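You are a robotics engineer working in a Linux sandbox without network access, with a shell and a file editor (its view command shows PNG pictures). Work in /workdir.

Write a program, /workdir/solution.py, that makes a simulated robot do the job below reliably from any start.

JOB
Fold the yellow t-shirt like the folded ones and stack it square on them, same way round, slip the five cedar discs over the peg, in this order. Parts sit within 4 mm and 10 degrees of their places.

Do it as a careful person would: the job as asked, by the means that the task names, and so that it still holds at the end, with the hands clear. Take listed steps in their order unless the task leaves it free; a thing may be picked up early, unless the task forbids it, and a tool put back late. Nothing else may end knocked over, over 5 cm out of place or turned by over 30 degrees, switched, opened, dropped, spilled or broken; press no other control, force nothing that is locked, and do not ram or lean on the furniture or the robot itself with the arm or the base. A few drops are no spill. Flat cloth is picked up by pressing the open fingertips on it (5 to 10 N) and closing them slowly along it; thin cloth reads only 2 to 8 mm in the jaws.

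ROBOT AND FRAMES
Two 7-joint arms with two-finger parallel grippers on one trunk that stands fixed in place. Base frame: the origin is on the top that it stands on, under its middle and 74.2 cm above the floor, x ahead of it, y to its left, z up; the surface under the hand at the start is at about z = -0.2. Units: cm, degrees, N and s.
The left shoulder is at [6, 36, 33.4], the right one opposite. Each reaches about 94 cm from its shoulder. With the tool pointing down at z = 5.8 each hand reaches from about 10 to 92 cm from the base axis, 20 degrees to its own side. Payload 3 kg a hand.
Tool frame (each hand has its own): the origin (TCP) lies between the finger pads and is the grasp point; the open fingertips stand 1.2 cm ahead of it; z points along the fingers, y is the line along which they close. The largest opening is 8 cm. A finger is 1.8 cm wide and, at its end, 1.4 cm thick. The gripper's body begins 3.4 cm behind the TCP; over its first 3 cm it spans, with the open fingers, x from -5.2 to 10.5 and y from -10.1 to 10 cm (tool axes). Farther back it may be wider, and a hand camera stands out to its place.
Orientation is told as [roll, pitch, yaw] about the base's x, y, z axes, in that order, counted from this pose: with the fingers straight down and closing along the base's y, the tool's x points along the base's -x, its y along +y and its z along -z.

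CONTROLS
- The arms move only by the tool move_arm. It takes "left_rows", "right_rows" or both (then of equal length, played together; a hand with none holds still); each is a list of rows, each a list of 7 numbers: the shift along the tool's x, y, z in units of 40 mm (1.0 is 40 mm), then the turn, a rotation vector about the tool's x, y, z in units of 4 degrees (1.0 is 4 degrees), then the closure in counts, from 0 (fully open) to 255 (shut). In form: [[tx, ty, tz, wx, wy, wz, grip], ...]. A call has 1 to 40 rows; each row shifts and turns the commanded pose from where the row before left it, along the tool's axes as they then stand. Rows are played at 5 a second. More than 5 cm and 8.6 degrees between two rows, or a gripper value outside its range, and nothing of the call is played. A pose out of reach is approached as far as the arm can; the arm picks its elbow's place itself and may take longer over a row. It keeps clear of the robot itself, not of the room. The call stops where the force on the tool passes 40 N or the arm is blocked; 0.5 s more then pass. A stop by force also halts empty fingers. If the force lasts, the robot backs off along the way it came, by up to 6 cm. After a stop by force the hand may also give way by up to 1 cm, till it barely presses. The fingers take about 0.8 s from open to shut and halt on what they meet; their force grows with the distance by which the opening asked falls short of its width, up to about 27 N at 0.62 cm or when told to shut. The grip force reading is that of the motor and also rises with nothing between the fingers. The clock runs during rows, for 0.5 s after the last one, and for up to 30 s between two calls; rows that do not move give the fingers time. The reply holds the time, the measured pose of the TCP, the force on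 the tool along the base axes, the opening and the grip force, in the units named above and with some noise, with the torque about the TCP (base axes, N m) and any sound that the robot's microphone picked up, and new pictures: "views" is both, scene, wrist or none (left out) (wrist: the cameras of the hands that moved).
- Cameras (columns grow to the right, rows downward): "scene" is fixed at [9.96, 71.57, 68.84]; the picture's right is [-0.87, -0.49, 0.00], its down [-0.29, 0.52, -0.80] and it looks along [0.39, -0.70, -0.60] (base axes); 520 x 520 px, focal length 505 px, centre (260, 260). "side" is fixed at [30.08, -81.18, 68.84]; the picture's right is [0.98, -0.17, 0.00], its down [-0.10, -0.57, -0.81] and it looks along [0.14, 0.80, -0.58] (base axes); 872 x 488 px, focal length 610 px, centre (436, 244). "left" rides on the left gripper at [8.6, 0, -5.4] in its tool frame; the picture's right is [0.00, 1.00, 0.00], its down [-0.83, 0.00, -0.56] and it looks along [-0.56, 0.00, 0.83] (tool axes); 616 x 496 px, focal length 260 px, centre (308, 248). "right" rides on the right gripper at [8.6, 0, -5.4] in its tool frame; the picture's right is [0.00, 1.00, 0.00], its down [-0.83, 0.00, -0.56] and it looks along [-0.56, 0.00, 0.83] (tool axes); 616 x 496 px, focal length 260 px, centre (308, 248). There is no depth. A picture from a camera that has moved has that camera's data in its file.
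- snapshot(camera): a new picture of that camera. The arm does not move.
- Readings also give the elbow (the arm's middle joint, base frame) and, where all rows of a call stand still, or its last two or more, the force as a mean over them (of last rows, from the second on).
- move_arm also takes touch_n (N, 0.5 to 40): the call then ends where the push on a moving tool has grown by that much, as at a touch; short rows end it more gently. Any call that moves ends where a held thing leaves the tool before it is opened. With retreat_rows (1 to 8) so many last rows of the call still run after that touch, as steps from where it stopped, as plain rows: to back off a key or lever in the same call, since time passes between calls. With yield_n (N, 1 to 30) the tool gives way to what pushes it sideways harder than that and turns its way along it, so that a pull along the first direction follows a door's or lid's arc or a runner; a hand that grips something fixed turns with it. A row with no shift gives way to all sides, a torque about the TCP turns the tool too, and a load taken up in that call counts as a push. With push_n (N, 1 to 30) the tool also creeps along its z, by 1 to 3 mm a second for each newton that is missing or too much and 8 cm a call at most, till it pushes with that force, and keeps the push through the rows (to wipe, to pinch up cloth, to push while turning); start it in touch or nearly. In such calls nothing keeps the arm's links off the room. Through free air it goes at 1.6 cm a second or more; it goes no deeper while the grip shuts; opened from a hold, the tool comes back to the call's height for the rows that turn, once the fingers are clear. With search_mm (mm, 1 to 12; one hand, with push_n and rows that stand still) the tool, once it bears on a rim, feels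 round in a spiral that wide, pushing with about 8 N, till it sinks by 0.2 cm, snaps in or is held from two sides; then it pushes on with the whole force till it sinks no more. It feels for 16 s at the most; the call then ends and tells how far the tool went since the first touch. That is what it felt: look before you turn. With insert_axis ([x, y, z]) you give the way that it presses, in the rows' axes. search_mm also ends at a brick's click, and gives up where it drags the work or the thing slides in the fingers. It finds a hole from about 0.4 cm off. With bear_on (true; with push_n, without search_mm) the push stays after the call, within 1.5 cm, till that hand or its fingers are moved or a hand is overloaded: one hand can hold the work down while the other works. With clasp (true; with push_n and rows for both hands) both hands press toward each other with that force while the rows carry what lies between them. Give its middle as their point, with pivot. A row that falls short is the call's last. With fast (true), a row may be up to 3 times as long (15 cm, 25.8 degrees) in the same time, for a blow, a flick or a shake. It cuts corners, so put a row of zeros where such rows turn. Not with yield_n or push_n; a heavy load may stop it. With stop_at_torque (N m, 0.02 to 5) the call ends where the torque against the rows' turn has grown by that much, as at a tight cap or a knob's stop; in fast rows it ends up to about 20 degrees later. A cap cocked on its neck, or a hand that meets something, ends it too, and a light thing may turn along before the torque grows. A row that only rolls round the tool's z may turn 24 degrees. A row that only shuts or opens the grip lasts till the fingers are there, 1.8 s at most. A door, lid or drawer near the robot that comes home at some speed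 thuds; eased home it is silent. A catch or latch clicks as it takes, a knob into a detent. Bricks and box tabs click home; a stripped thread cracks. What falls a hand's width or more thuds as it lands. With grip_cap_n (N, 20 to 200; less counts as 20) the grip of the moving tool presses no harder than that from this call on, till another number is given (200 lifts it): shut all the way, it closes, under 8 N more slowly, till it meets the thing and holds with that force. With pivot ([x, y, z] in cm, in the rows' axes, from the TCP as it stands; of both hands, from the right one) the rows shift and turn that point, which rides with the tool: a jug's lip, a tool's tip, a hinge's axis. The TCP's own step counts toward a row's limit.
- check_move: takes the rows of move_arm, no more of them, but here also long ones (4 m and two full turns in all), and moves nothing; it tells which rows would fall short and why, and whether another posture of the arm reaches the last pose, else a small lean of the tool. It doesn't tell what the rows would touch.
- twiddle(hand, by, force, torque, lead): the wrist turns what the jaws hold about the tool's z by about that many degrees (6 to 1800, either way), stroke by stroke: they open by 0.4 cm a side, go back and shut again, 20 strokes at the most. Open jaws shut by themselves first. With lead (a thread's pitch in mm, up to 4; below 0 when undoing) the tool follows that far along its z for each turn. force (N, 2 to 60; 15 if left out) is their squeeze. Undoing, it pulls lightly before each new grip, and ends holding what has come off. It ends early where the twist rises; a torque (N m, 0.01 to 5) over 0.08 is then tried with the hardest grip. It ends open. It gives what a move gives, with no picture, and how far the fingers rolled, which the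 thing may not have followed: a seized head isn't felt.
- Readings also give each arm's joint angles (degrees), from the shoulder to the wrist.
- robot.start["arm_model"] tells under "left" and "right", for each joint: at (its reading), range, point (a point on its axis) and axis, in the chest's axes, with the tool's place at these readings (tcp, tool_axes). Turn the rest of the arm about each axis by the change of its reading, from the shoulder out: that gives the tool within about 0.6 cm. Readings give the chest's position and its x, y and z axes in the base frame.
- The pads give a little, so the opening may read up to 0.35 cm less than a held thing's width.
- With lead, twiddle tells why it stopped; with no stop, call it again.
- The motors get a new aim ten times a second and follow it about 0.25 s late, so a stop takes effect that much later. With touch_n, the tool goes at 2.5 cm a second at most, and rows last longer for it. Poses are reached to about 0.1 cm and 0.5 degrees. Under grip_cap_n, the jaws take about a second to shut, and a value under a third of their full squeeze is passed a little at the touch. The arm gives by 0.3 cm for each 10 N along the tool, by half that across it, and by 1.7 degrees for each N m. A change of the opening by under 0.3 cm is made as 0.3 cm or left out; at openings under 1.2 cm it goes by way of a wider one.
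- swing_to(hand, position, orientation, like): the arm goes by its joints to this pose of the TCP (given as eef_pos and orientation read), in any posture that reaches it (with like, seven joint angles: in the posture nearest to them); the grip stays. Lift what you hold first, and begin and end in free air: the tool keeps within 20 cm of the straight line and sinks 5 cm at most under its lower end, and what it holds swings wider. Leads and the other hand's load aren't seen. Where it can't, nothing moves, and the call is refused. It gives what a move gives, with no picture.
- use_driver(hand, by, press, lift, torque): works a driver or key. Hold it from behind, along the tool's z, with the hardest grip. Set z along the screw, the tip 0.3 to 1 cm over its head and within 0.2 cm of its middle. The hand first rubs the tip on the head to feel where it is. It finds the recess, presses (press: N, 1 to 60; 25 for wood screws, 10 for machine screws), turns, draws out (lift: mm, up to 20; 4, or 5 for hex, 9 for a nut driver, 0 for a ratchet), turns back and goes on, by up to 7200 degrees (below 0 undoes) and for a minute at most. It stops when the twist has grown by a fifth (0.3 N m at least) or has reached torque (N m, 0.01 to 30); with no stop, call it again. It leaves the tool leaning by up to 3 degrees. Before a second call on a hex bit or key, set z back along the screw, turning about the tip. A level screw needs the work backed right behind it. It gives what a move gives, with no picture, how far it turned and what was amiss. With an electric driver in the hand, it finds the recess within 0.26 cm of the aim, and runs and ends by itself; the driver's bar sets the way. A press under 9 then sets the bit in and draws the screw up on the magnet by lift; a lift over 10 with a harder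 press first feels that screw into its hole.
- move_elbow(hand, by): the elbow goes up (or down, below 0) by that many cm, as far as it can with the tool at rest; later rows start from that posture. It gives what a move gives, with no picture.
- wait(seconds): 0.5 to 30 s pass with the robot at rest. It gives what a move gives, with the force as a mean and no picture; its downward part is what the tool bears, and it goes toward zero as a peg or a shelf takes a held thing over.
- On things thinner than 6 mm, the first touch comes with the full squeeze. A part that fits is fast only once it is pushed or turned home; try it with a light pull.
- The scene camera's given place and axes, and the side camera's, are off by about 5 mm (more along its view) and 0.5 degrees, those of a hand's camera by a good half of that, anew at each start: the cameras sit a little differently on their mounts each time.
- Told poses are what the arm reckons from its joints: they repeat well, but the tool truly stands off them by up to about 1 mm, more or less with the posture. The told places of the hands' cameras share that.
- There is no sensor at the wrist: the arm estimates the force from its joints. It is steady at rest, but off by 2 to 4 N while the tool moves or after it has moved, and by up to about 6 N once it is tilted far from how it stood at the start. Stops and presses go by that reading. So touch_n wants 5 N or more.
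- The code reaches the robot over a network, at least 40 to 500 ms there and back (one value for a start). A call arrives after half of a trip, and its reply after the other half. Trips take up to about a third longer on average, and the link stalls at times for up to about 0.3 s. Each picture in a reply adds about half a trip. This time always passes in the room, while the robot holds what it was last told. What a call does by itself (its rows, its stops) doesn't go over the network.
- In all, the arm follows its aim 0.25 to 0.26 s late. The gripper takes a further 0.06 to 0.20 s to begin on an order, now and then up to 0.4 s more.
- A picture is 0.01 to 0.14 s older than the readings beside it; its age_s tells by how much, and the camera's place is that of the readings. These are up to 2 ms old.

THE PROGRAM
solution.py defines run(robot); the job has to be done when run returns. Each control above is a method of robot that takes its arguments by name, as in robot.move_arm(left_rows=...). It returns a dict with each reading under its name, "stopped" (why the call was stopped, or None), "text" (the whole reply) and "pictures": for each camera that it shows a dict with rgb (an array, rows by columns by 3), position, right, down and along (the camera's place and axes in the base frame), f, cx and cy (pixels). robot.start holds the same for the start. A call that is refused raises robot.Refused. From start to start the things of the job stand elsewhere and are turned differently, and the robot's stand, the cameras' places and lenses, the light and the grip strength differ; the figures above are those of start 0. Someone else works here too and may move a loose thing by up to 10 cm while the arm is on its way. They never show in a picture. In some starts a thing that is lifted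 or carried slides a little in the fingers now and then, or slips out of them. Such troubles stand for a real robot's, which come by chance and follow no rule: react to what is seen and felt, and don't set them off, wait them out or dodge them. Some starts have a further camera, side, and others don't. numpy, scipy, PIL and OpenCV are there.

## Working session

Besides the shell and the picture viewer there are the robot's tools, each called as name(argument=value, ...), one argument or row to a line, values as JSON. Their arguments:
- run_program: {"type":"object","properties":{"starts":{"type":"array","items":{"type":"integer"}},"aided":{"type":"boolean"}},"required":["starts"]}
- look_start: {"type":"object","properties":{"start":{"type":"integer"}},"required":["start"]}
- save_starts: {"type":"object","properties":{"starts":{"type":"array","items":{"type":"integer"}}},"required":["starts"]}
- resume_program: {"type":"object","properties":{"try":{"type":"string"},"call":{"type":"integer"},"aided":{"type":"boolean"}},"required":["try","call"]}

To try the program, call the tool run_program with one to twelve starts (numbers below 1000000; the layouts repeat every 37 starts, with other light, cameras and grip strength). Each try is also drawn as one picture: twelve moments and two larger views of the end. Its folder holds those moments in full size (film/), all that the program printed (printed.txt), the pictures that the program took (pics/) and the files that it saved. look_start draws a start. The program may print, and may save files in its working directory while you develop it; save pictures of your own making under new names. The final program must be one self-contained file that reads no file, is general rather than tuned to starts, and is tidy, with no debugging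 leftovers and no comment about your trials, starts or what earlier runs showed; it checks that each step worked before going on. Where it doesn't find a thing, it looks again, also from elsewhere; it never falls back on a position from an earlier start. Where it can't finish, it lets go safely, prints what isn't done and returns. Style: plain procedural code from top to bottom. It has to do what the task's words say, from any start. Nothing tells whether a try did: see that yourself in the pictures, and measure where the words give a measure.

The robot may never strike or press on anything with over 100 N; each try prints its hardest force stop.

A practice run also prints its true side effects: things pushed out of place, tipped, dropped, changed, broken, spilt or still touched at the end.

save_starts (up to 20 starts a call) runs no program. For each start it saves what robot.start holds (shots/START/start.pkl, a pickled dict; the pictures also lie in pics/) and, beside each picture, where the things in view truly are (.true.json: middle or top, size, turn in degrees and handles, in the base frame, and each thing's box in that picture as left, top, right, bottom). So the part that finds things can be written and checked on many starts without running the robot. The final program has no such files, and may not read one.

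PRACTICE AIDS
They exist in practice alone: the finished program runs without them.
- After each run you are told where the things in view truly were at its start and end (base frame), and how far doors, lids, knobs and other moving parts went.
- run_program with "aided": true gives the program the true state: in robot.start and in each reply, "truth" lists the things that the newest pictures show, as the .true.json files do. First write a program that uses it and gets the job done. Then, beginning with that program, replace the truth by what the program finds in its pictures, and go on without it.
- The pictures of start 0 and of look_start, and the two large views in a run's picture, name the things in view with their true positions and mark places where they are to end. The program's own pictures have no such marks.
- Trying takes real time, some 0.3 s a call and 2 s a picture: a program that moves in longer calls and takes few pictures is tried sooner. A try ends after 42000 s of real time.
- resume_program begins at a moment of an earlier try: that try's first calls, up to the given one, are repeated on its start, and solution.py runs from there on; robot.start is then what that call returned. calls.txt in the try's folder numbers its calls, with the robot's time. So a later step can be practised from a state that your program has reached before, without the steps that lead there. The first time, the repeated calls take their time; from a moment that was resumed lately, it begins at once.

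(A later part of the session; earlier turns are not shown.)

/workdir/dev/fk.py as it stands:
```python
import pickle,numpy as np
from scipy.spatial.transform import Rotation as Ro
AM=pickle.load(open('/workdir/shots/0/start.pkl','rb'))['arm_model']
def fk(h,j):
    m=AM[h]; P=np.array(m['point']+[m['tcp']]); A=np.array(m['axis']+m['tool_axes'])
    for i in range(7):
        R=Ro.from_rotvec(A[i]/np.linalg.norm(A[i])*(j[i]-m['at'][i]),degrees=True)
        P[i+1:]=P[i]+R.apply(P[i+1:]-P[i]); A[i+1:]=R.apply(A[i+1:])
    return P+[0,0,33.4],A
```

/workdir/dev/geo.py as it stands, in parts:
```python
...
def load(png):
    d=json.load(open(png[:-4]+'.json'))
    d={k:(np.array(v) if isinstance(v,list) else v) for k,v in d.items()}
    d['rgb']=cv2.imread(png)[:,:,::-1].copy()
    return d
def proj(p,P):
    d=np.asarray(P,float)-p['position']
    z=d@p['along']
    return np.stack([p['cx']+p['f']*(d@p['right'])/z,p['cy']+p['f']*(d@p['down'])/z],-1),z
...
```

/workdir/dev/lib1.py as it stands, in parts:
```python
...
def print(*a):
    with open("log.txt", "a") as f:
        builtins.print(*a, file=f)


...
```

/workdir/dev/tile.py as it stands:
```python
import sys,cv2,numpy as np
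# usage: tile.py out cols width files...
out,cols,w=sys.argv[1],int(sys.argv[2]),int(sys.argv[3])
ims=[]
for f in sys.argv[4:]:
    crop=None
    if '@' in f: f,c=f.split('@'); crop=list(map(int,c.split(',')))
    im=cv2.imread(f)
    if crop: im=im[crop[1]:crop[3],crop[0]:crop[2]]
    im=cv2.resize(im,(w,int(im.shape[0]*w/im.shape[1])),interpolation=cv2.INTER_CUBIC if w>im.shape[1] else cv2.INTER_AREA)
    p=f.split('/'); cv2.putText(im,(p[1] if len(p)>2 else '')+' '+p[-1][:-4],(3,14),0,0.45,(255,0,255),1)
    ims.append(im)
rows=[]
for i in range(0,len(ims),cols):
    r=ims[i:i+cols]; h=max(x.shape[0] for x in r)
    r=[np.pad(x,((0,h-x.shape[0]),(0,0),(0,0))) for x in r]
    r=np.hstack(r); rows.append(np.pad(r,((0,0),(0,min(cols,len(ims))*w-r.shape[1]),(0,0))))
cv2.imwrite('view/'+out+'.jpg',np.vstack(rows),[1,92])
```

```bash
cd /workdir; cat > dev/cal.py <<'E'
import pickle,numpy as np,glob,sys
np.set_printoptions(precision=0,suppress=True,linewidth=220)
sys.path.insert(0,'dev')
from fk import fk
def swivel(h,j):
    P,A=fk(h,j); S,E,W=P[0],P[3],P[4]
    a=(W-S)/np.linalg.norm(W-S); upv=np.array([0,0,1.])-a*a[2]; upv/=np.linalg.norm(upv); l=np.cross(upv,a)
    return np.degrees(np.arctan2((E-S)@l,(E-S)@upv))
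def pts(h,j):
    P,A=fk(h,j); E,W,J,T=P[3],P[4],P[6],P[7]; x,y,z=A[7:]
    t=np.linspace(0,1,9)[:,None]
    E2=W-38.4*A[4]
    return dict(fore=E2+(W-E2)*t,bulge=W+8*A[5]-15*A[4]*t,wrist=W+(J-W)*t,stem=J-6*z+16*z*t,hand=T-6*z+(t*2-1)*8*y,cam=T-6*z+t*9*x)
if __name__=='__main__':
  for f in sorted(glob.glob('runs/008*/data.pkl')):
    D=pickle.load(open(f,'rb'))
    for h in('left','right'): print(h[0],np.array([swivel(h,d['joints'][h]) for d in D[:80:2]]).astype(int))
    for d in D:
        if not d['ok']:
            a,b=d['pose']['left'],d['pose']['right']; v=a[:2]-b[:2]
            L,R=pts('left',d['joints']['left']),pts('right',d['joints']['right'])
            ds=sorted((np.linalg.norm(L[k][:,None]-R[m],axis=2).min().round(0),k,m) for k in L for m in R)
            print('c',(a[:3]+b[:3])/2,'hd %d dist %d lean %d'%(np.degrees(np.arctan2(v[1],v[0]))%360,np.linalg.norm(v),np.hypot(*a[4:])),'sw',[int(swivel(h,d['joints'][h])) for h in('left','right')],' '.join('%d:%s-%s'%x for x in ds[:3]))
E
python3 dev/cal.py
```

```text
l [ -1   0  -7   0   0  -4  28  -9  61   5 -14  46  88  61  45   9 -45 -22   2 -25  -6  19 -11   1   4 -15 -25  33  -1  -3  36  43   3   0   4  -6   6   6   4  27]
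r [ -3  -4   0 -41 -56   8   6 -29   0 -34  -1  -1  -3 -10  -6   6  23  26 -38 -50 -51  -4 -63 -53 -72 -74 -71 -44 -66 -65 -18   7 -79 -68 -73 -47 -39 -49 -75 -26]
c [ 43. -12.  39.] hd 139 dist 20 lean 0 sw [-2, -39] 4:fore-hand 4:fore-wrist 5:fore-stem
c [ 47. -20.  17.] hd 103 dist 13 lean 9 sw [81, 0] 1:fore-wrist 5:fore-fore 5:fore-stem
c [29. 17. 40.] hd 89 dist 12 lean 0 sw [26, 1] 9:fore-stem 12:cam-cam 12:cam-hand
c [56. 19. 16.] hd 33 dist 15 lean 0 sw [63, -2] 15:cam-cam 15:cam-hand 15:cam-stem
c [29. 13. 39.] hd 106 dist 10 lean 1 sw [43, 0] 4:fore-stem 6:fore-wrist 9:fore-fore
c [ 48. -12.  16.] hd 80 dist 10 lean 0 sw [47, 0] 3:fore-hand 4:fore-stem 4:fore-wrist
c [51. 15. 40.] hd 135 dist 13 lean 9 sw [-19, 22] 6:fore-hand 11:fore-stem 11:fore-wrist
c [44. -0. 17.] hd 184 dist 22 lean 0 sw [-21, -47] 13:stem-bulge 15:fore-stem 16:fore-bulge
c [61.  1. 16.] hd 134 dist 13 lean 0 sw [-3, -66] 5:fore-stem 7:fore-cam 7:fore-hand
c [45. 14. 17.] hd 94 dist 10 lean 1 sw [1, -43] 9:fore-stem 10:cam-cam 10:cam-hand
c [52. 19. 17.] hd 111 dist 12 lean 0 sw [0, -50] 11:fore-stem 12:fore-cam 12:fore-hand
c [38. 15. 40.] hd 77 dist 12 lean 0 sw [13, -4] 12:fore-hand 12:fore-stem 13:cam-cam
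c [53. 10. 16.] hd 40 dist 13 lean 0 sw [64, 24] 13:cam-cam 13:cam-hand 13:cam-stem
c [42. 12. 16.] hd 64 dist 10 lean 0 sw [54, 21] 4:fore-hand 7:fore-stem 7:fore-wrist
c [60. -7. 16.] hd 54 dist 10 lean 0 sw [56, -21] 9:fore-hand 9:fore-stem 10:cam-cam
c [50. -1. 39.] hd 147 dist 9 lean 10 sw [22, -36] 4:fore-wrist 5:fore-hand 6:fore-stem
c [49. 13. 39.] hd 9 dist 16 lean 0 sw [102, 7] 16:cam-cam 16:cam-hand 16:cam-stem
c [ 43. -34.  17.] hd 133 dist 10 lean 0 sw [-32, -73] 2:fore-cam 2:fore-stem 3:fore-wrist
c [58.  0. 16.] hd 148 dist 10 lean 1 sw [12, -58] 3:fore-stem 5:fore-hand 6:fore-cam
c [53. -3. 39.] hd 93 dist 10 lean 0 sw [53, -27] 5:fore-stem 9:fore-wrist 10:cam-cam
l [72 69 64 61 32 31 61  1 65 13 45 32  8  2 -1 63 64 26 74 84 78 78 72 50 66 80 53 39 45 42 21 45 42 43 15 30 65 92 80 59]
r [ -6   0   0   2  22  14   2   0   0   1 -78 -64 -74 -64  16  -6  -2 -20  10  15 -14  -8 -11  -1   0 -13  24  -5 -12 -30   0  17  -2 -17   0 -62 -38   2 -70 -83]
c [58. 12. 17.] hd 2 dist 20 lean 0 sw [66, 0] 18:fore-stem 18:wrist-stem 19:wrist-wrist
c [63.  0. 40.] hd 71 dist 14 lean 0 sw [62, 0] 13:fore-stem 14:cam-cam 14:cam-hand
c [ 52. -12.  17.] hd 162 dist 12 lean 10 sw [25, -69] 9:bulge-hand 9:bulge-stem 9:bulge-wrist
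c [ 57. -10.  40.] hd 138 dist 10 lean 1 sw [28, -66] 3:fore-stem 3:fore-wrist 7:bulge-stem
c [ 55. -27.  17.] hd 180 dist 14 lean 10 sw [9, -74] 8:bulge-bulge 9:bulge-wrist 10:bulge-stem
c [59. 14. 17.] hd 29 dist 15 lean 0 sw [73, 29] 15:cam-cam 15:cam-hand 15:cam-stem
c [52. 11. 17.] hd 71 dist 10 lean 0 sw [62, -21] 7:fore-hand 7:fore-stem 8:fore-wrist
c [56.  2. 40.] hd 55 dist 11 lean 0 sw [48, -5] 11:cam-cam 11:cam-hand 11:cam-stem
c [52.  6. 17.] hd 88 dist 10 lean 0 sw [40, -15] 2:fore-hand 5:fore-cam 5:fore-stem
c [ 31. -13.  40.] hd 86 dist 10 lean 0 sw [24, 30] 3:fore-stem 6:fore-wrist 8:fore-cam
c [ 39. -22.  17.] hd 135 dist 20 lean 0 sw [24, -40] 12:fore-hand 14:bulge-hand 14:bulge-stem
c [ 46. -42.  17.] hd 144 dist 42 lean 29 sw [30, -62] 34:bulge-bulge 37:bulge-fore 40:fore-fore
c [54. 15. 17.] hd 98 dist 10 lean 0 sw [80, -70] 4:fore-stem 6:fore-wrist 8:fore-fore
c [55.  9. 17.] hd 351 dist 23 lean 0 sw [82, 22] 20:fore-stem 20:wrist-stem 22:fore-wrist
c [ 46. -21.  40.] hd 90 dist 10 lean 1 sw [46, -54] 4:fore-stem 8:fore-wrist 10:cam-cam
c [ 40. -28.  17.] hd 112 dist 10 lean 2 sw [44, -58] 4:fore-hand 4:fore-stem 4:fore-wrist
c [ 40. -44.  17.] hd 134 dist 43 lean 27 sw [29, 34] 26:bulge-fore 33:fore-fore 33:wrist-fore
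c [42.  2. 40.] hd 160 dist 27 lean 0 sw [35, 14] 6:bulge-bulge 8:fore-bulge 10:fore-fore
c [ 46. -39.  17.] hd 148 dist 42 lean 28 sw [32, -42] 35:bulge-bulge 37:bulge-fore 42:hand-bulge
c [59. -9. 39.] hd 131 dist 10 lean 0 sw [13, -53] 1:fore-stem 4:fore-wrist 8:fore-cam
c [ 43. -22.  17.] hd 176 dist 12 lean 9 sw [-31, -58] 7:fore-hand 9:fore-stem 10:bulge-hand
c [43. 14. 17.] hd 20 dist 11 lean 0 sw [71, 14] 11:cam-cam 11:cam-hand 11:cam-stem
c [44. -7. 17.] hd 169 dist 14 lean 0 sw [19, -63] 7:bulge-hand 7:bulge-stem 7:bulge-wrist
c [53. 12. 40.] hd 44 dist 11 lean 0 sw [66, 11] 11:cam-cam 11:cam-hand 11:cam-stem
l [  4  -3  -1  10  50   6  32 -24 -24  -7 -28 -50 -14 -17 -43  31 -36   8   0   5 -16  -1   1   1   1  11 -38  19   1   2   2   2   7  32  56  80  46  67  46  26]
r [ -4 -15   6   1   7 -44 -62 -55 -70 -72 -72 -76 -37 -23 -83 -10 -87 -84 -37 -72 -96 -35 -69 -68 -70 -75 -73 -76 -68 -52 -69 -47  -8 -47 -51 -27 -91  14 -56 -55]
c [ 26. -22.  40.] hd 86 dist 10 lean 0 sw [0, 4] 4:fore-stem 6:fore-wrist 8:fore-hand
c [44.  4. 17.] hd 29 dist 12 lean 0 sw [36, -2] 12:fore-hand 13:cam-cam 13:cam-hand
c [40. -8. 17.] hd 146 dist 20 lean 0 sw [-1, -24] 13:fore-stem 15:stem-bulge 16:fore-cam
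c [62.  2. 17.] hd 54 dist 16 lean 0 sw [48, 19] 14:fore-hand 15:fore-stem 16:cam-cam
c [55. -4. 17.] hd 151 dist 12 lean 0 sw [-22, -54] 2:fore-stem 5:fore-cam 5:fore-hand
c [ 50. -31.  17.] hd 133 dist 12 lean 0 sw [-34, -67] 2:fore-stem 2:fore-wrist 3:fore-cam
c [54.  8. 40.] hd 89 dist 13 lean 0 sw [11, -34] 10:fore-hand 11:fore-stem 13:cam-cam
c [54.  8. 17.] hd 52 dist 10 lean 0 sw [20, -31] 10:cam-cam 10:cam-hand 10:cam-stem
c [43. 13. 17.] hd 69 dist 12 lean 0 sw [0, -38] 12:cam-cam 12:cam-hand 12:cam-stem
c [ 42. -27.  17.] hd 103 dist 10 lean 1 sw [13, -69] 1:fore-hand 2:fore-cam 2:fore-stem
c [ 43. -16.  17.] hd 85 dist 12 lean 0 sw [7, -45] 7:fore-hand 7:fore-stem 8:fore-cam
c [54. -7. 40.] hd 60 dist 10 lean 0 sw [4, -32] 10:cam-cam 10:cam-hand 10:cam-stem
c [46. 11. 17.] hd 90 dist 10 lean 0 sw [54, -49] 4:fore-hand 4:fore-stem 4:fore-wrist
c [59. 17. 17.] hd 109 dist 10 lean 0 sw [55, -52] 3:fore-stem 4:fore-wrist 5:fore-cam
c [60. 12. 17.] hd 39 dist 14 lean 0 sw [65, 26] 15:cam-cam 15:cam-hand 15:cam-stem
c [ 50. -15.  17.] hd 150 dist 12 lean 0 sw [35, -68] 4:fore-hand 5:bulge-stem 5:bulge-wrist
c [ 50. -26.  17.] hd 158 dist 17 lean 0 sw [40, -69] 8:bulge-stem 8:bulge-wrist 9:bulge-bulge
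c [60. 19. 17.] hd 66 dist 14 lean 0 sw [68, 30] 13:fore-hand 13:fore-stem 14:cam-cam
c [ 62. -10.  40.] hd 79 dist 12 lean 0 sw [56, -13] 11:fore-stem 12:cam-cam 12:cam-hand
c [47. -7. 17.] hd 177 dist 19 lean 0 sw [-17, -68] 12:fore-stem 12:stem-bulge 13:fore-hand
c [ 58. -18.  17.] hd 169 dist 19 lean 0 sw [33, -69] 9:bulge-bulge 10:bulge-wrist 11:bulge-stem
c [45.  5. 17.] hd 18 dist 11 lean 0 sw [62, 16] 11:cam-cam 11:cam-hand 11:cam-stem
c [52. -2. 17.] hd 355 dist 19 lean 0 sw [65, 15] 18:fore-stem 18:wrist-stem 19:wrist-wrist
c [62. -2. 17.] hd 122 dist 10 lean 0 sw [58, -50] 2:fore-stem 2:fore-wrist 6:fore-cam
c [ 55. -22.  17.] hd 136 dist 10 lean 0 sw [50, -58] 4:bulge-stem 4:fore-wrist 6:fore-stem
c [46.  5. 17.] hd 85 dist 12 lean 0 sw [48, -22] 2:fore-hand 5:fore-cam 5:fore-stem
c [49.  2. 17.] hd 188 dist 19 lean 0 sw [-9, -58] 11:stem-bulge 14:wrist-bulge 15:bulge-bulge
c [ 46. -31.  17.] hd 161 dist 12 lean 10 sw [-26, -61] 4:fore-hand 8:fore-cam 8:fore-stem
c [48. 17. 17.] hd 40 dist 12 lean 0 sw [56, 19] 11:fore-hand 12:cam-cam 12:cam-hand
c [52.  6. 17.] hd 53 dist 10 lean 0 sw [58, -22] 7:fore-hand 9:fore-stem 10:cam-cam
c [51. -3. 17.] hd 118 dist 10 lean 1 sw [39, -15] 1:fore-hand 2:fore-cam 2:fore-stem
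c [54.  8. 17.] hd 105 dist 10 lean 0 sw [49, -22] 2:fore-stem 3:fore-cam 3:fore-hand
```

```bash
cd /workdir; python3 - <<'E'
import glob,json,numpy as np
out=[]
for d in sorted(glob.glob('runs/*')):
    fs=[f for f in sorted(glob.glob(d+'/pics/*.json')) if 'true' not in f and json.load(open(f))['along'][2]<-0.97]
    if fs: out.append(fs[0][:-5]+'.png')
print(len(out)); open('/tmp/l','w').write(' '.join(out))
import pickle
L=pickle.load(open('dev/lay.pkl','rb'))
print([(int(t['folded green t-shirt']['yaw']-t['washing board']['yaw']), int(t['folded blue t-shirt']['yaw']-t['washing board']['yaw']) if 'folded blue t-shirt' in t else None, round(t['folded green t-shirt']['centre'][2]-t['washing board']['foot_top_z'][0],1)) for t in L])
print(set(tuple(t['folded green t-shirt']['size']) for t in L))
print([np.round(np.subtract(t['folded green t-shirt']['centre'],t['folded blue t-shirt']['centre'])[:2],1).tolist() for t in L if 'folded blue t-shirt' in t])
E
python3 dev/tile.py a 5 390 $(cat /tmp/l)
```

```text
15
[(1, -2, 3.9), (1, -1, 3.9), (1, -1, 3.9), (1, -2, 3.9), (1, -1, 3.9), (1, -2, 4.0), (1, -1, 3.9), (1, -1, 3.9), (1, -1, 3.9), (1, -1, 3.9), (1, -2, 4.0), (1, -2, 3.9), (1, -2, 3.9), (1, -1, 3.9), (1, -2, 3.9), (1, -2, 3.9), (1, -1, 3.9), (1, -2, 3.9), (1, -2, 3.9), (2, -1, 3.9), (1, -1, 3.9), (1, -1, 3.9), (1, -1, 3.9), (1, -1, 4.0), (1, -1, 3.9), (1, -1, 3.9), (1, -1, 4.0), (1, -2, 3.9), (1, -1, 4.0), (1, -2, 3.9), (1, -1, 3.9), (1, -2, 3.9), (1, -2, 3.9), (1, -2, 3.9), (1, -1, 3.9), (1, -1, 3.9), (1, -1, 3.9)]
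{(18.9, 22.9, 2.1)}
[[0.0, -0.9], [-0.2, -0.8], [0.0, -0.9], [-0.2, -0.8], [-0.3, -0.8], [-0.3, -0.8], [-0.2, -0.8], [-0.1, -0.9], [0.0, -0.8], [-0.2, -0.9], [-0.1, -0.8], [0.1, -0.8], [-0.1, -0.8], [0.0, -0.8], [-0.3, -0.8], [-0.3, -0.8], [-0.1, -0.8], [-0.3, -0.8], [-0.2, -0.8], [0.0, -0.9], [0.1, -0.9], [0.1, -0.8], [-0.1, -0.8], [0.0, -0.9], [-0.3, -0.8], [0.0, -0.8], [-0.2, -0.8], [-0.1, -0.9], [-0.3, -0.8], [-0.5, -0.7], [0.0, -0.9], [-0.2, -0.8], [-0.1, -0.9], [0.0, -0.9], [0.1, -0.8], [0.1, -0.9], [-0.1, -0.9]]
```

View /workdir/view/a.jpg

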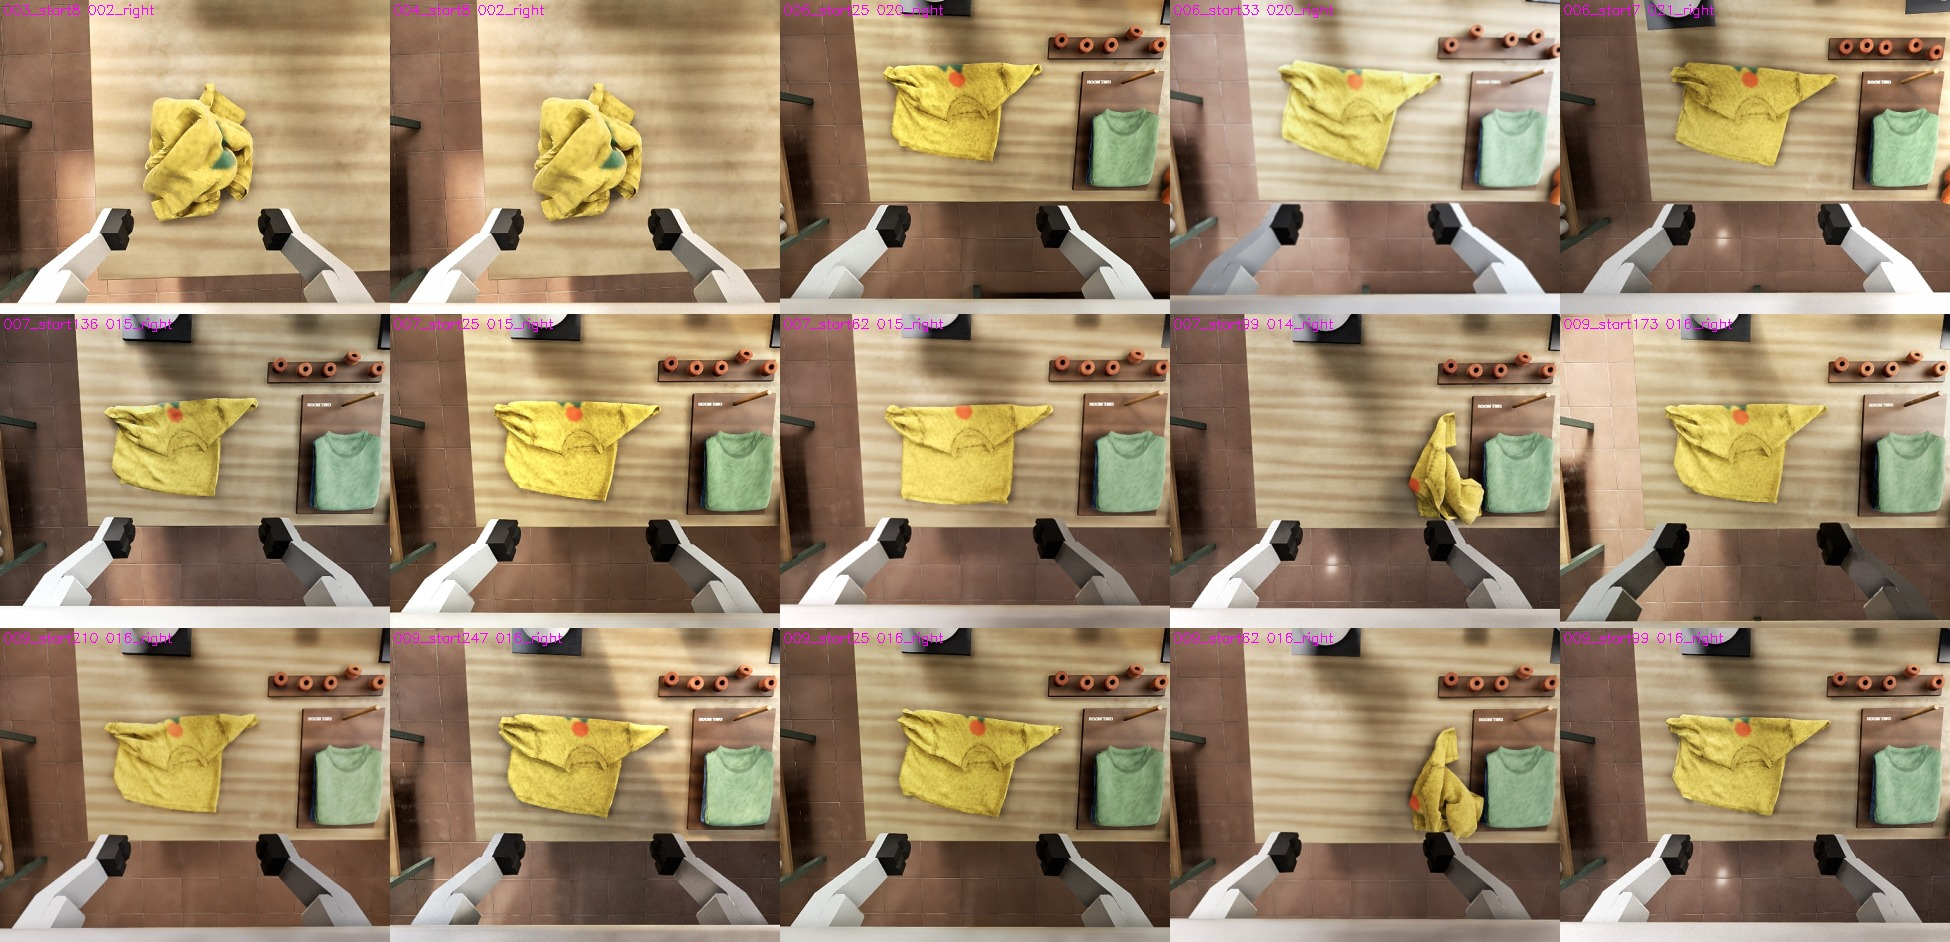

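```bash
cd /workdir; cat > dev/seg0.py <<'E'
import sys,glob,json,numpy as np,cv2
sys.path.insert(0,'dev'); from geo import *
fs=open('/tmp/l').read().split()[1:]
for s in range(37):
    f=glob.glob(f'shots/{s}/pics/*right.png')[0]
    t=[t for t in json.load(open(f[:-4]+'.true.json'))['things'] if t['name']=='yellow t-shirt']
    if t and (t[0]['box'][2]-t[0]['box'][0])*(t[0]['box'][3]-t[0]['box'][1])>9000: fs.append(f)
ims=[]
for f in fs:
    rgb=cv2.GaussianBlur(cv2.imread(f)[:,:,::-1].astype('f'),(0,0),.8)+4
    R,G,B=rgb.transpose(2,0,1)
    sc=(G-B)/G-1.3*abs(R-G)/np.maximum(R,G)
    ims.append(cv2.resize(cv2.applyColorMap(np.clip(sc*320+30,0,255).astype('uint8'),cv2.COLORMAP_TURBO)[:380],(270,167),interpolation=cv2.INTER_AREA))
while len(ims)%7: ims.append(ims[0]*0)
cv2.imwrite('view/a.jpg',np.vstack([np.hstack(ims[i:i+7]) for i in range(0,len(ims),7)]))
E
python3 dev/seg0.py; python3 dev/tile.py b 2 900 runs/007_start62/o01_first.png@260,60,710,410 runs/007_start25/o02_second.png@260,60,710,410
```

```text
Traceback (most recent call last):
  File "/workdir/dev/seg0.py", line 7, in <module>
    if t and (t[0]['box'][2]-t[0]['box'][0])*(t[0]['box'][3]-t[0]['box'][1])>9000: fs.append(f)
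              ~~~~^^^^^^^
KeyError: 'box'
```

View /workdir/view/a.jpg

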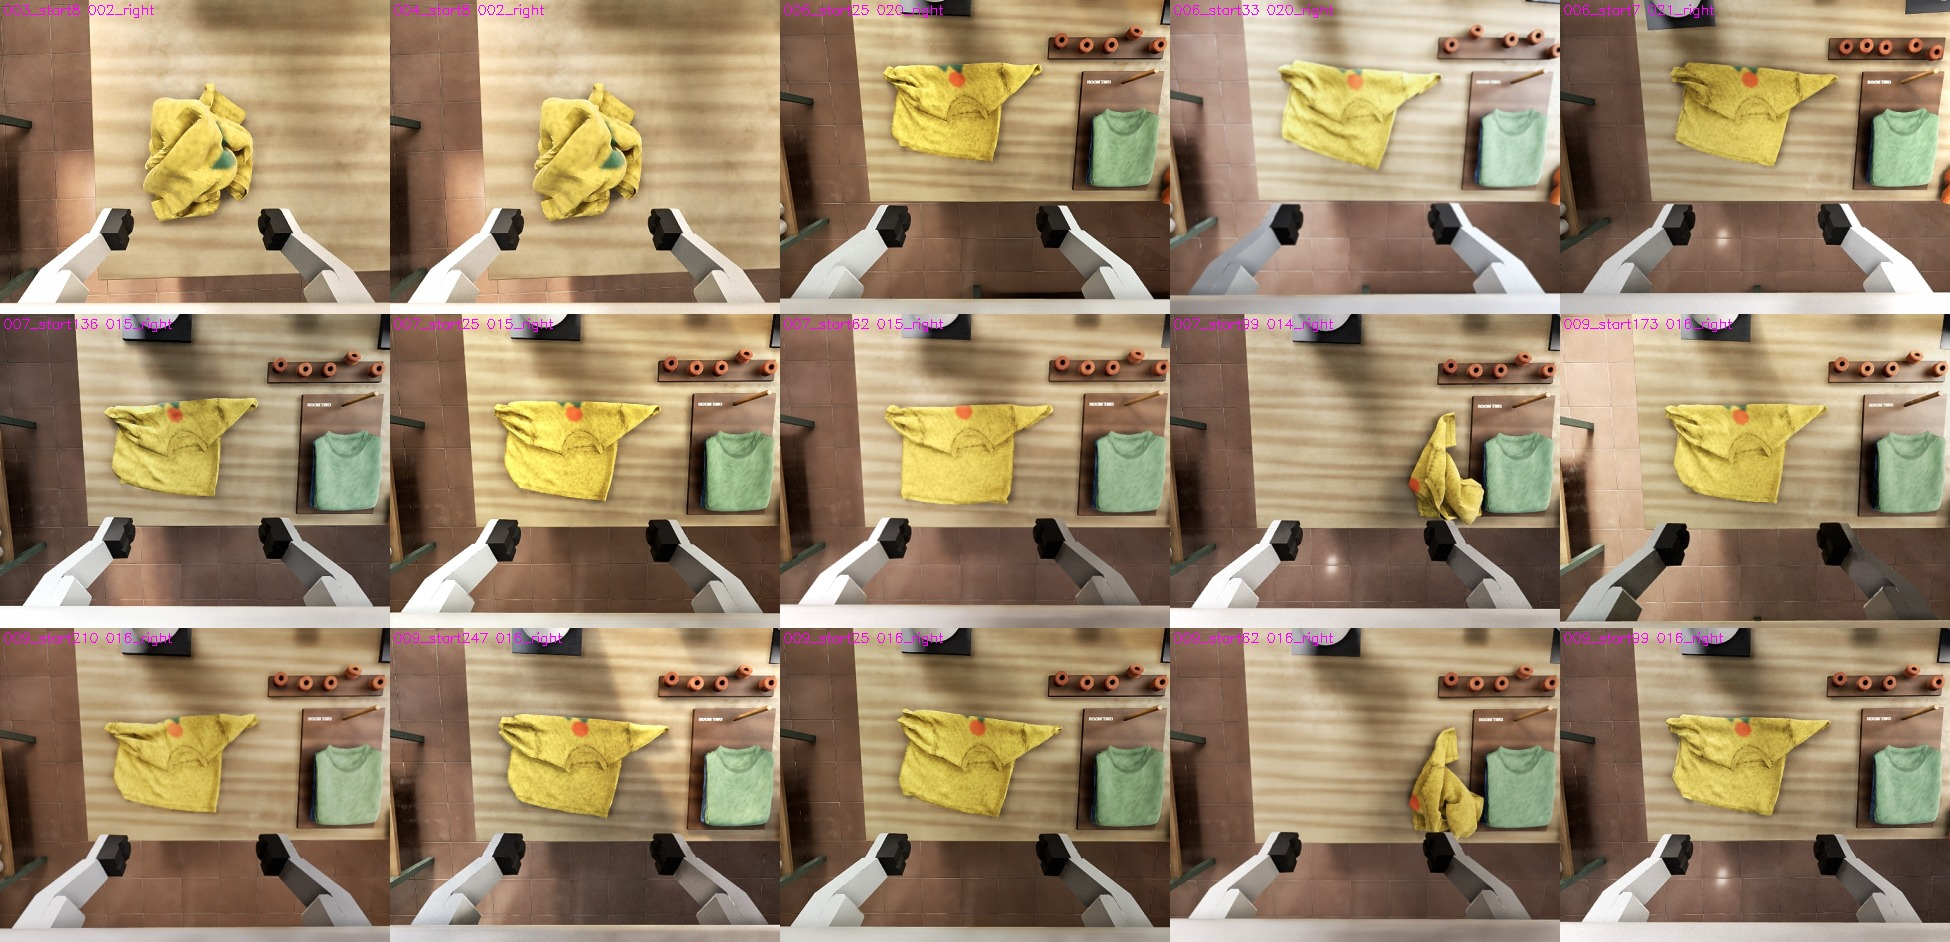

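View /workdir/view/b.jpg

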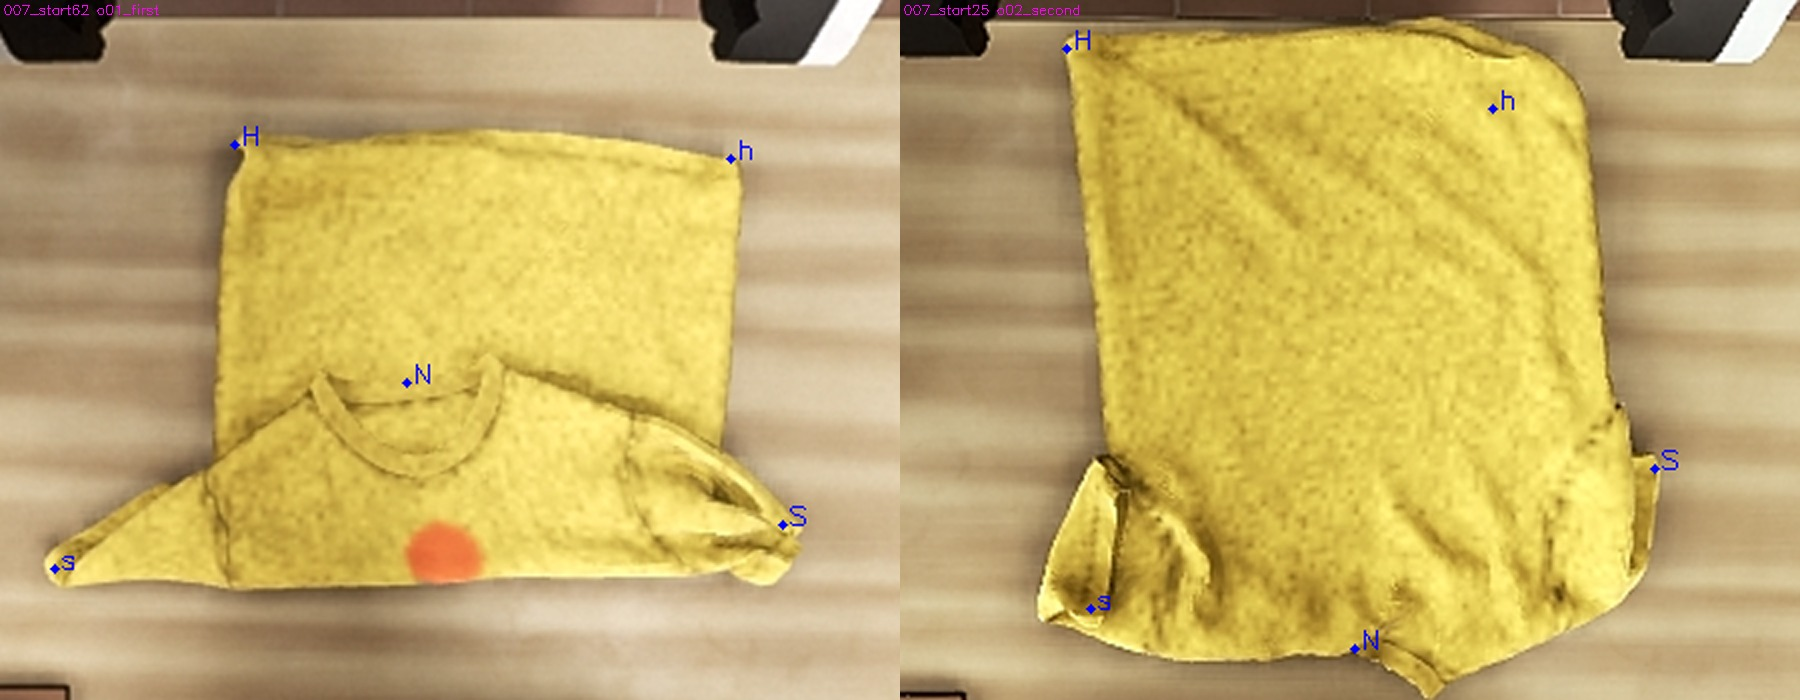

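```bash
cd /workdir; sed -i "s/if t\['name'\]=='yellow t-shirt'\]/if t['name']=='yellow t-shirt' and 'box' in t]/" dev/seg0.py; python3 dev/seg0.py && echo ok
```

```text
ok
```

View /workdir/view/a.jpg

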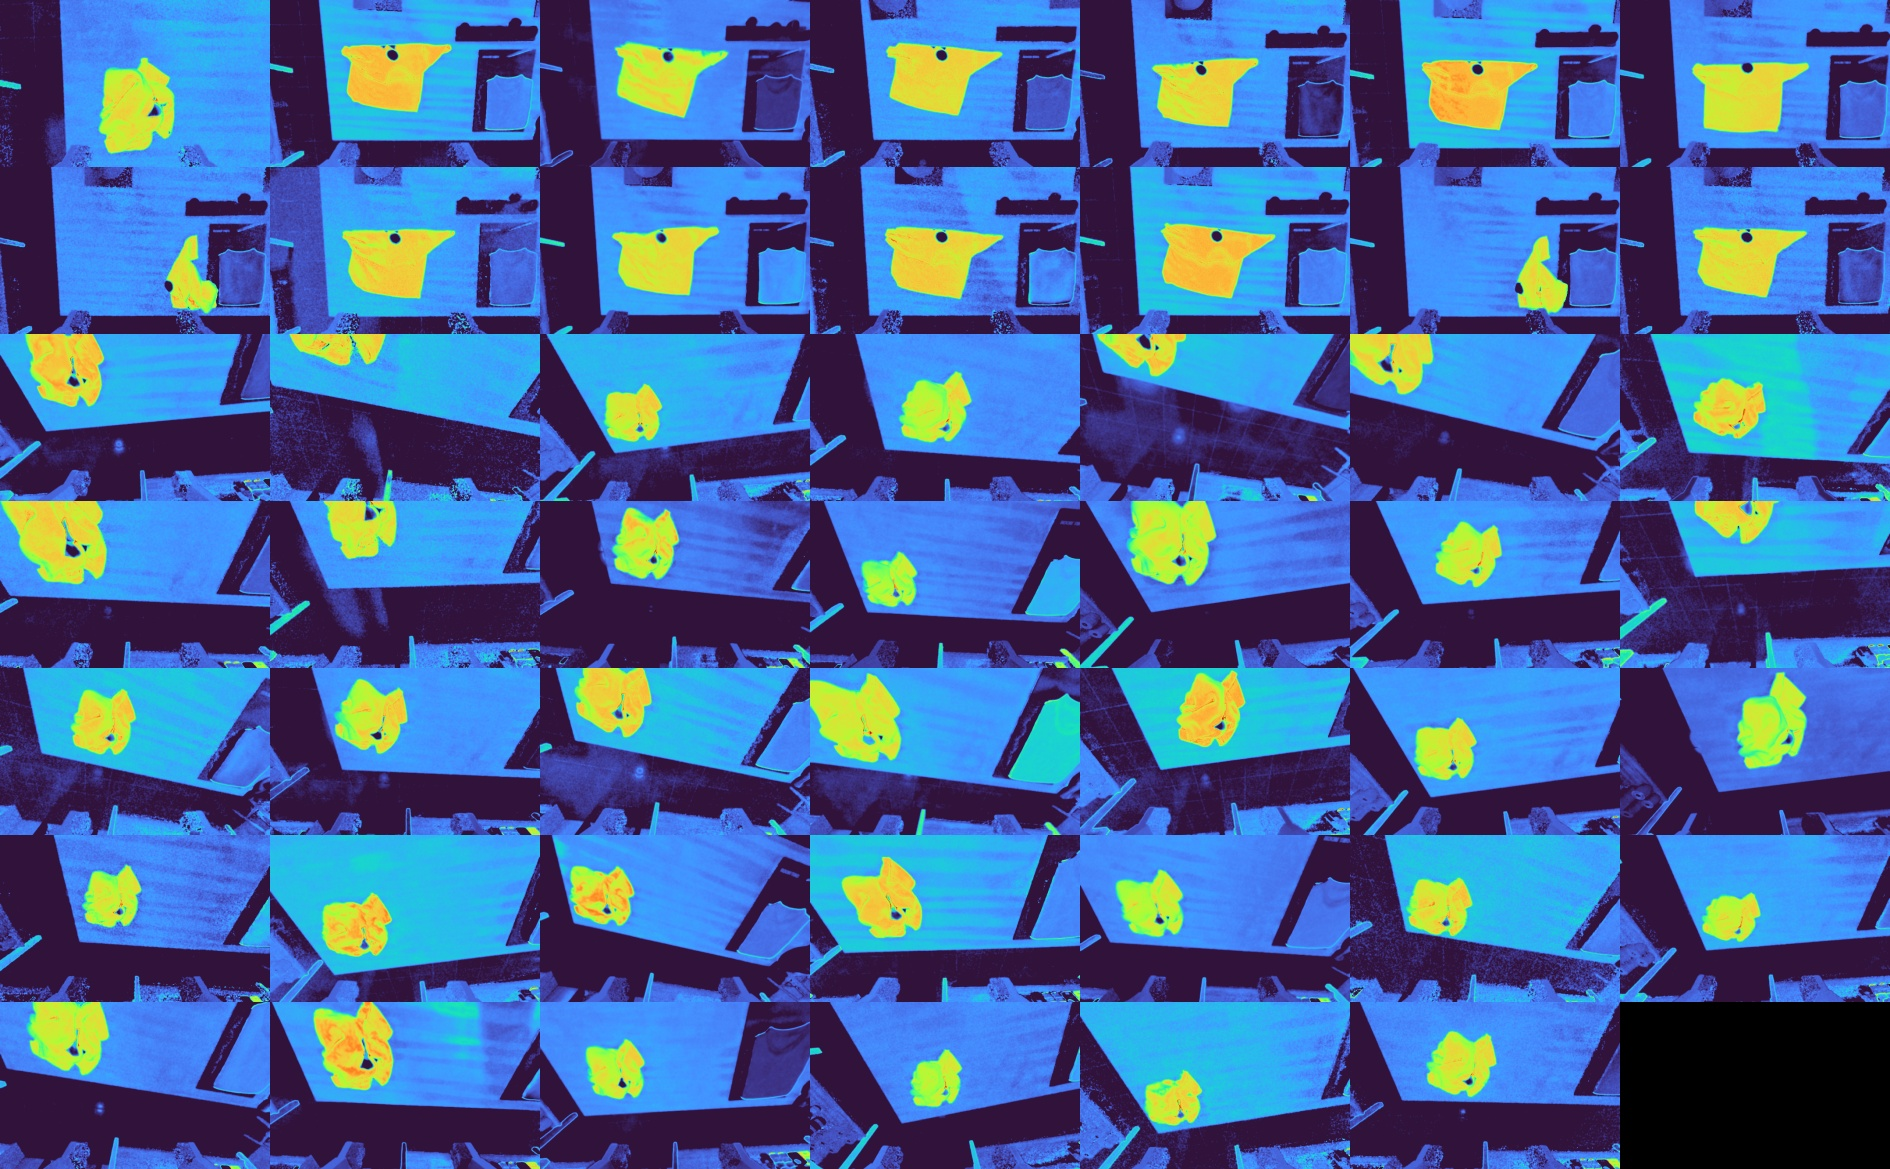

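```bash
cd /workdir; python3 - <<'E'
import sys,glob,numpy as np,cv2
sys.path.insert(0,'dev'); from geo import *
c=[]
for f in glob.glob('shots/*/pics/*s[ci]*e.png'):
    p=load(f); uv,z=proj(p,[[0,0,0],[0,0,45],[6,-36,0],[6,36,0]]); h,w=p['rgb'].shape[:2]
    ok=(uv[:,0]>20)&(uv[:,0]<w-20)&(uv[:,1]>10)&(uv[:,1]<h-10)&(z>0)
    if ok[0]: c.append((ok.sum()+ok[1],f))
c.sort(reverse=True); print(c[:8])
ims=[]
for _,f in c[:4]:
    p=load(f); im=p['rgb'][:,:,::-1].copy(); im=cv2.resize(im,None,fx=2,fy=2,interpolation=cv2.INTER_CUBIC)
    t=np.linspace(0,6.3,40)
    for x,y,z,r in [(0,0,0,5),(0,0,20,5),(0,0,40,5),(6,-36,0,10),(6,36,0,10),(6,-36,33,13),(6,36,33,13)]:
        uv,_=proj(p,np.c_[x+r*np.cos(t),y+r*np.sin(t),t*0+z]); cv2.polylines(im,[(uv*2).astype('int32')],True,(0,0,255),1)
    s=900/im.shape[1]; im=cv2.resize(im,None,fx=s,fy=s,interpolation=cv2.INTER_AREA); ims.append(np.pad(im,((0,max(0,620-len(im))),(0,0),(0,0)))[:620])
cv2.imwrite('view/a.jpg',np.vstack([np.hstack(ims[:2]),np.hstack(ims[2:])]))
E
```

```text
[(np.int64(5), 'shots/9/pics/000_scene.png'), (np.int64(5), 'shots/8/pics/000_scene.png'), (np.int64(5), 'shots/7/pics/000_scene.png'), (np.int64(5), 'shots/6/pics/000_side.png'), (np.int64(5), 'shots/5/pics/000_scene.png'), (np.int64(5), 'shots/4/pics/000_side.png'), (np.int64(5), 'shots/4/pics/000_scene.png'), (np.int64(5), 'shots/36/pics/000_scene.png')]
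```

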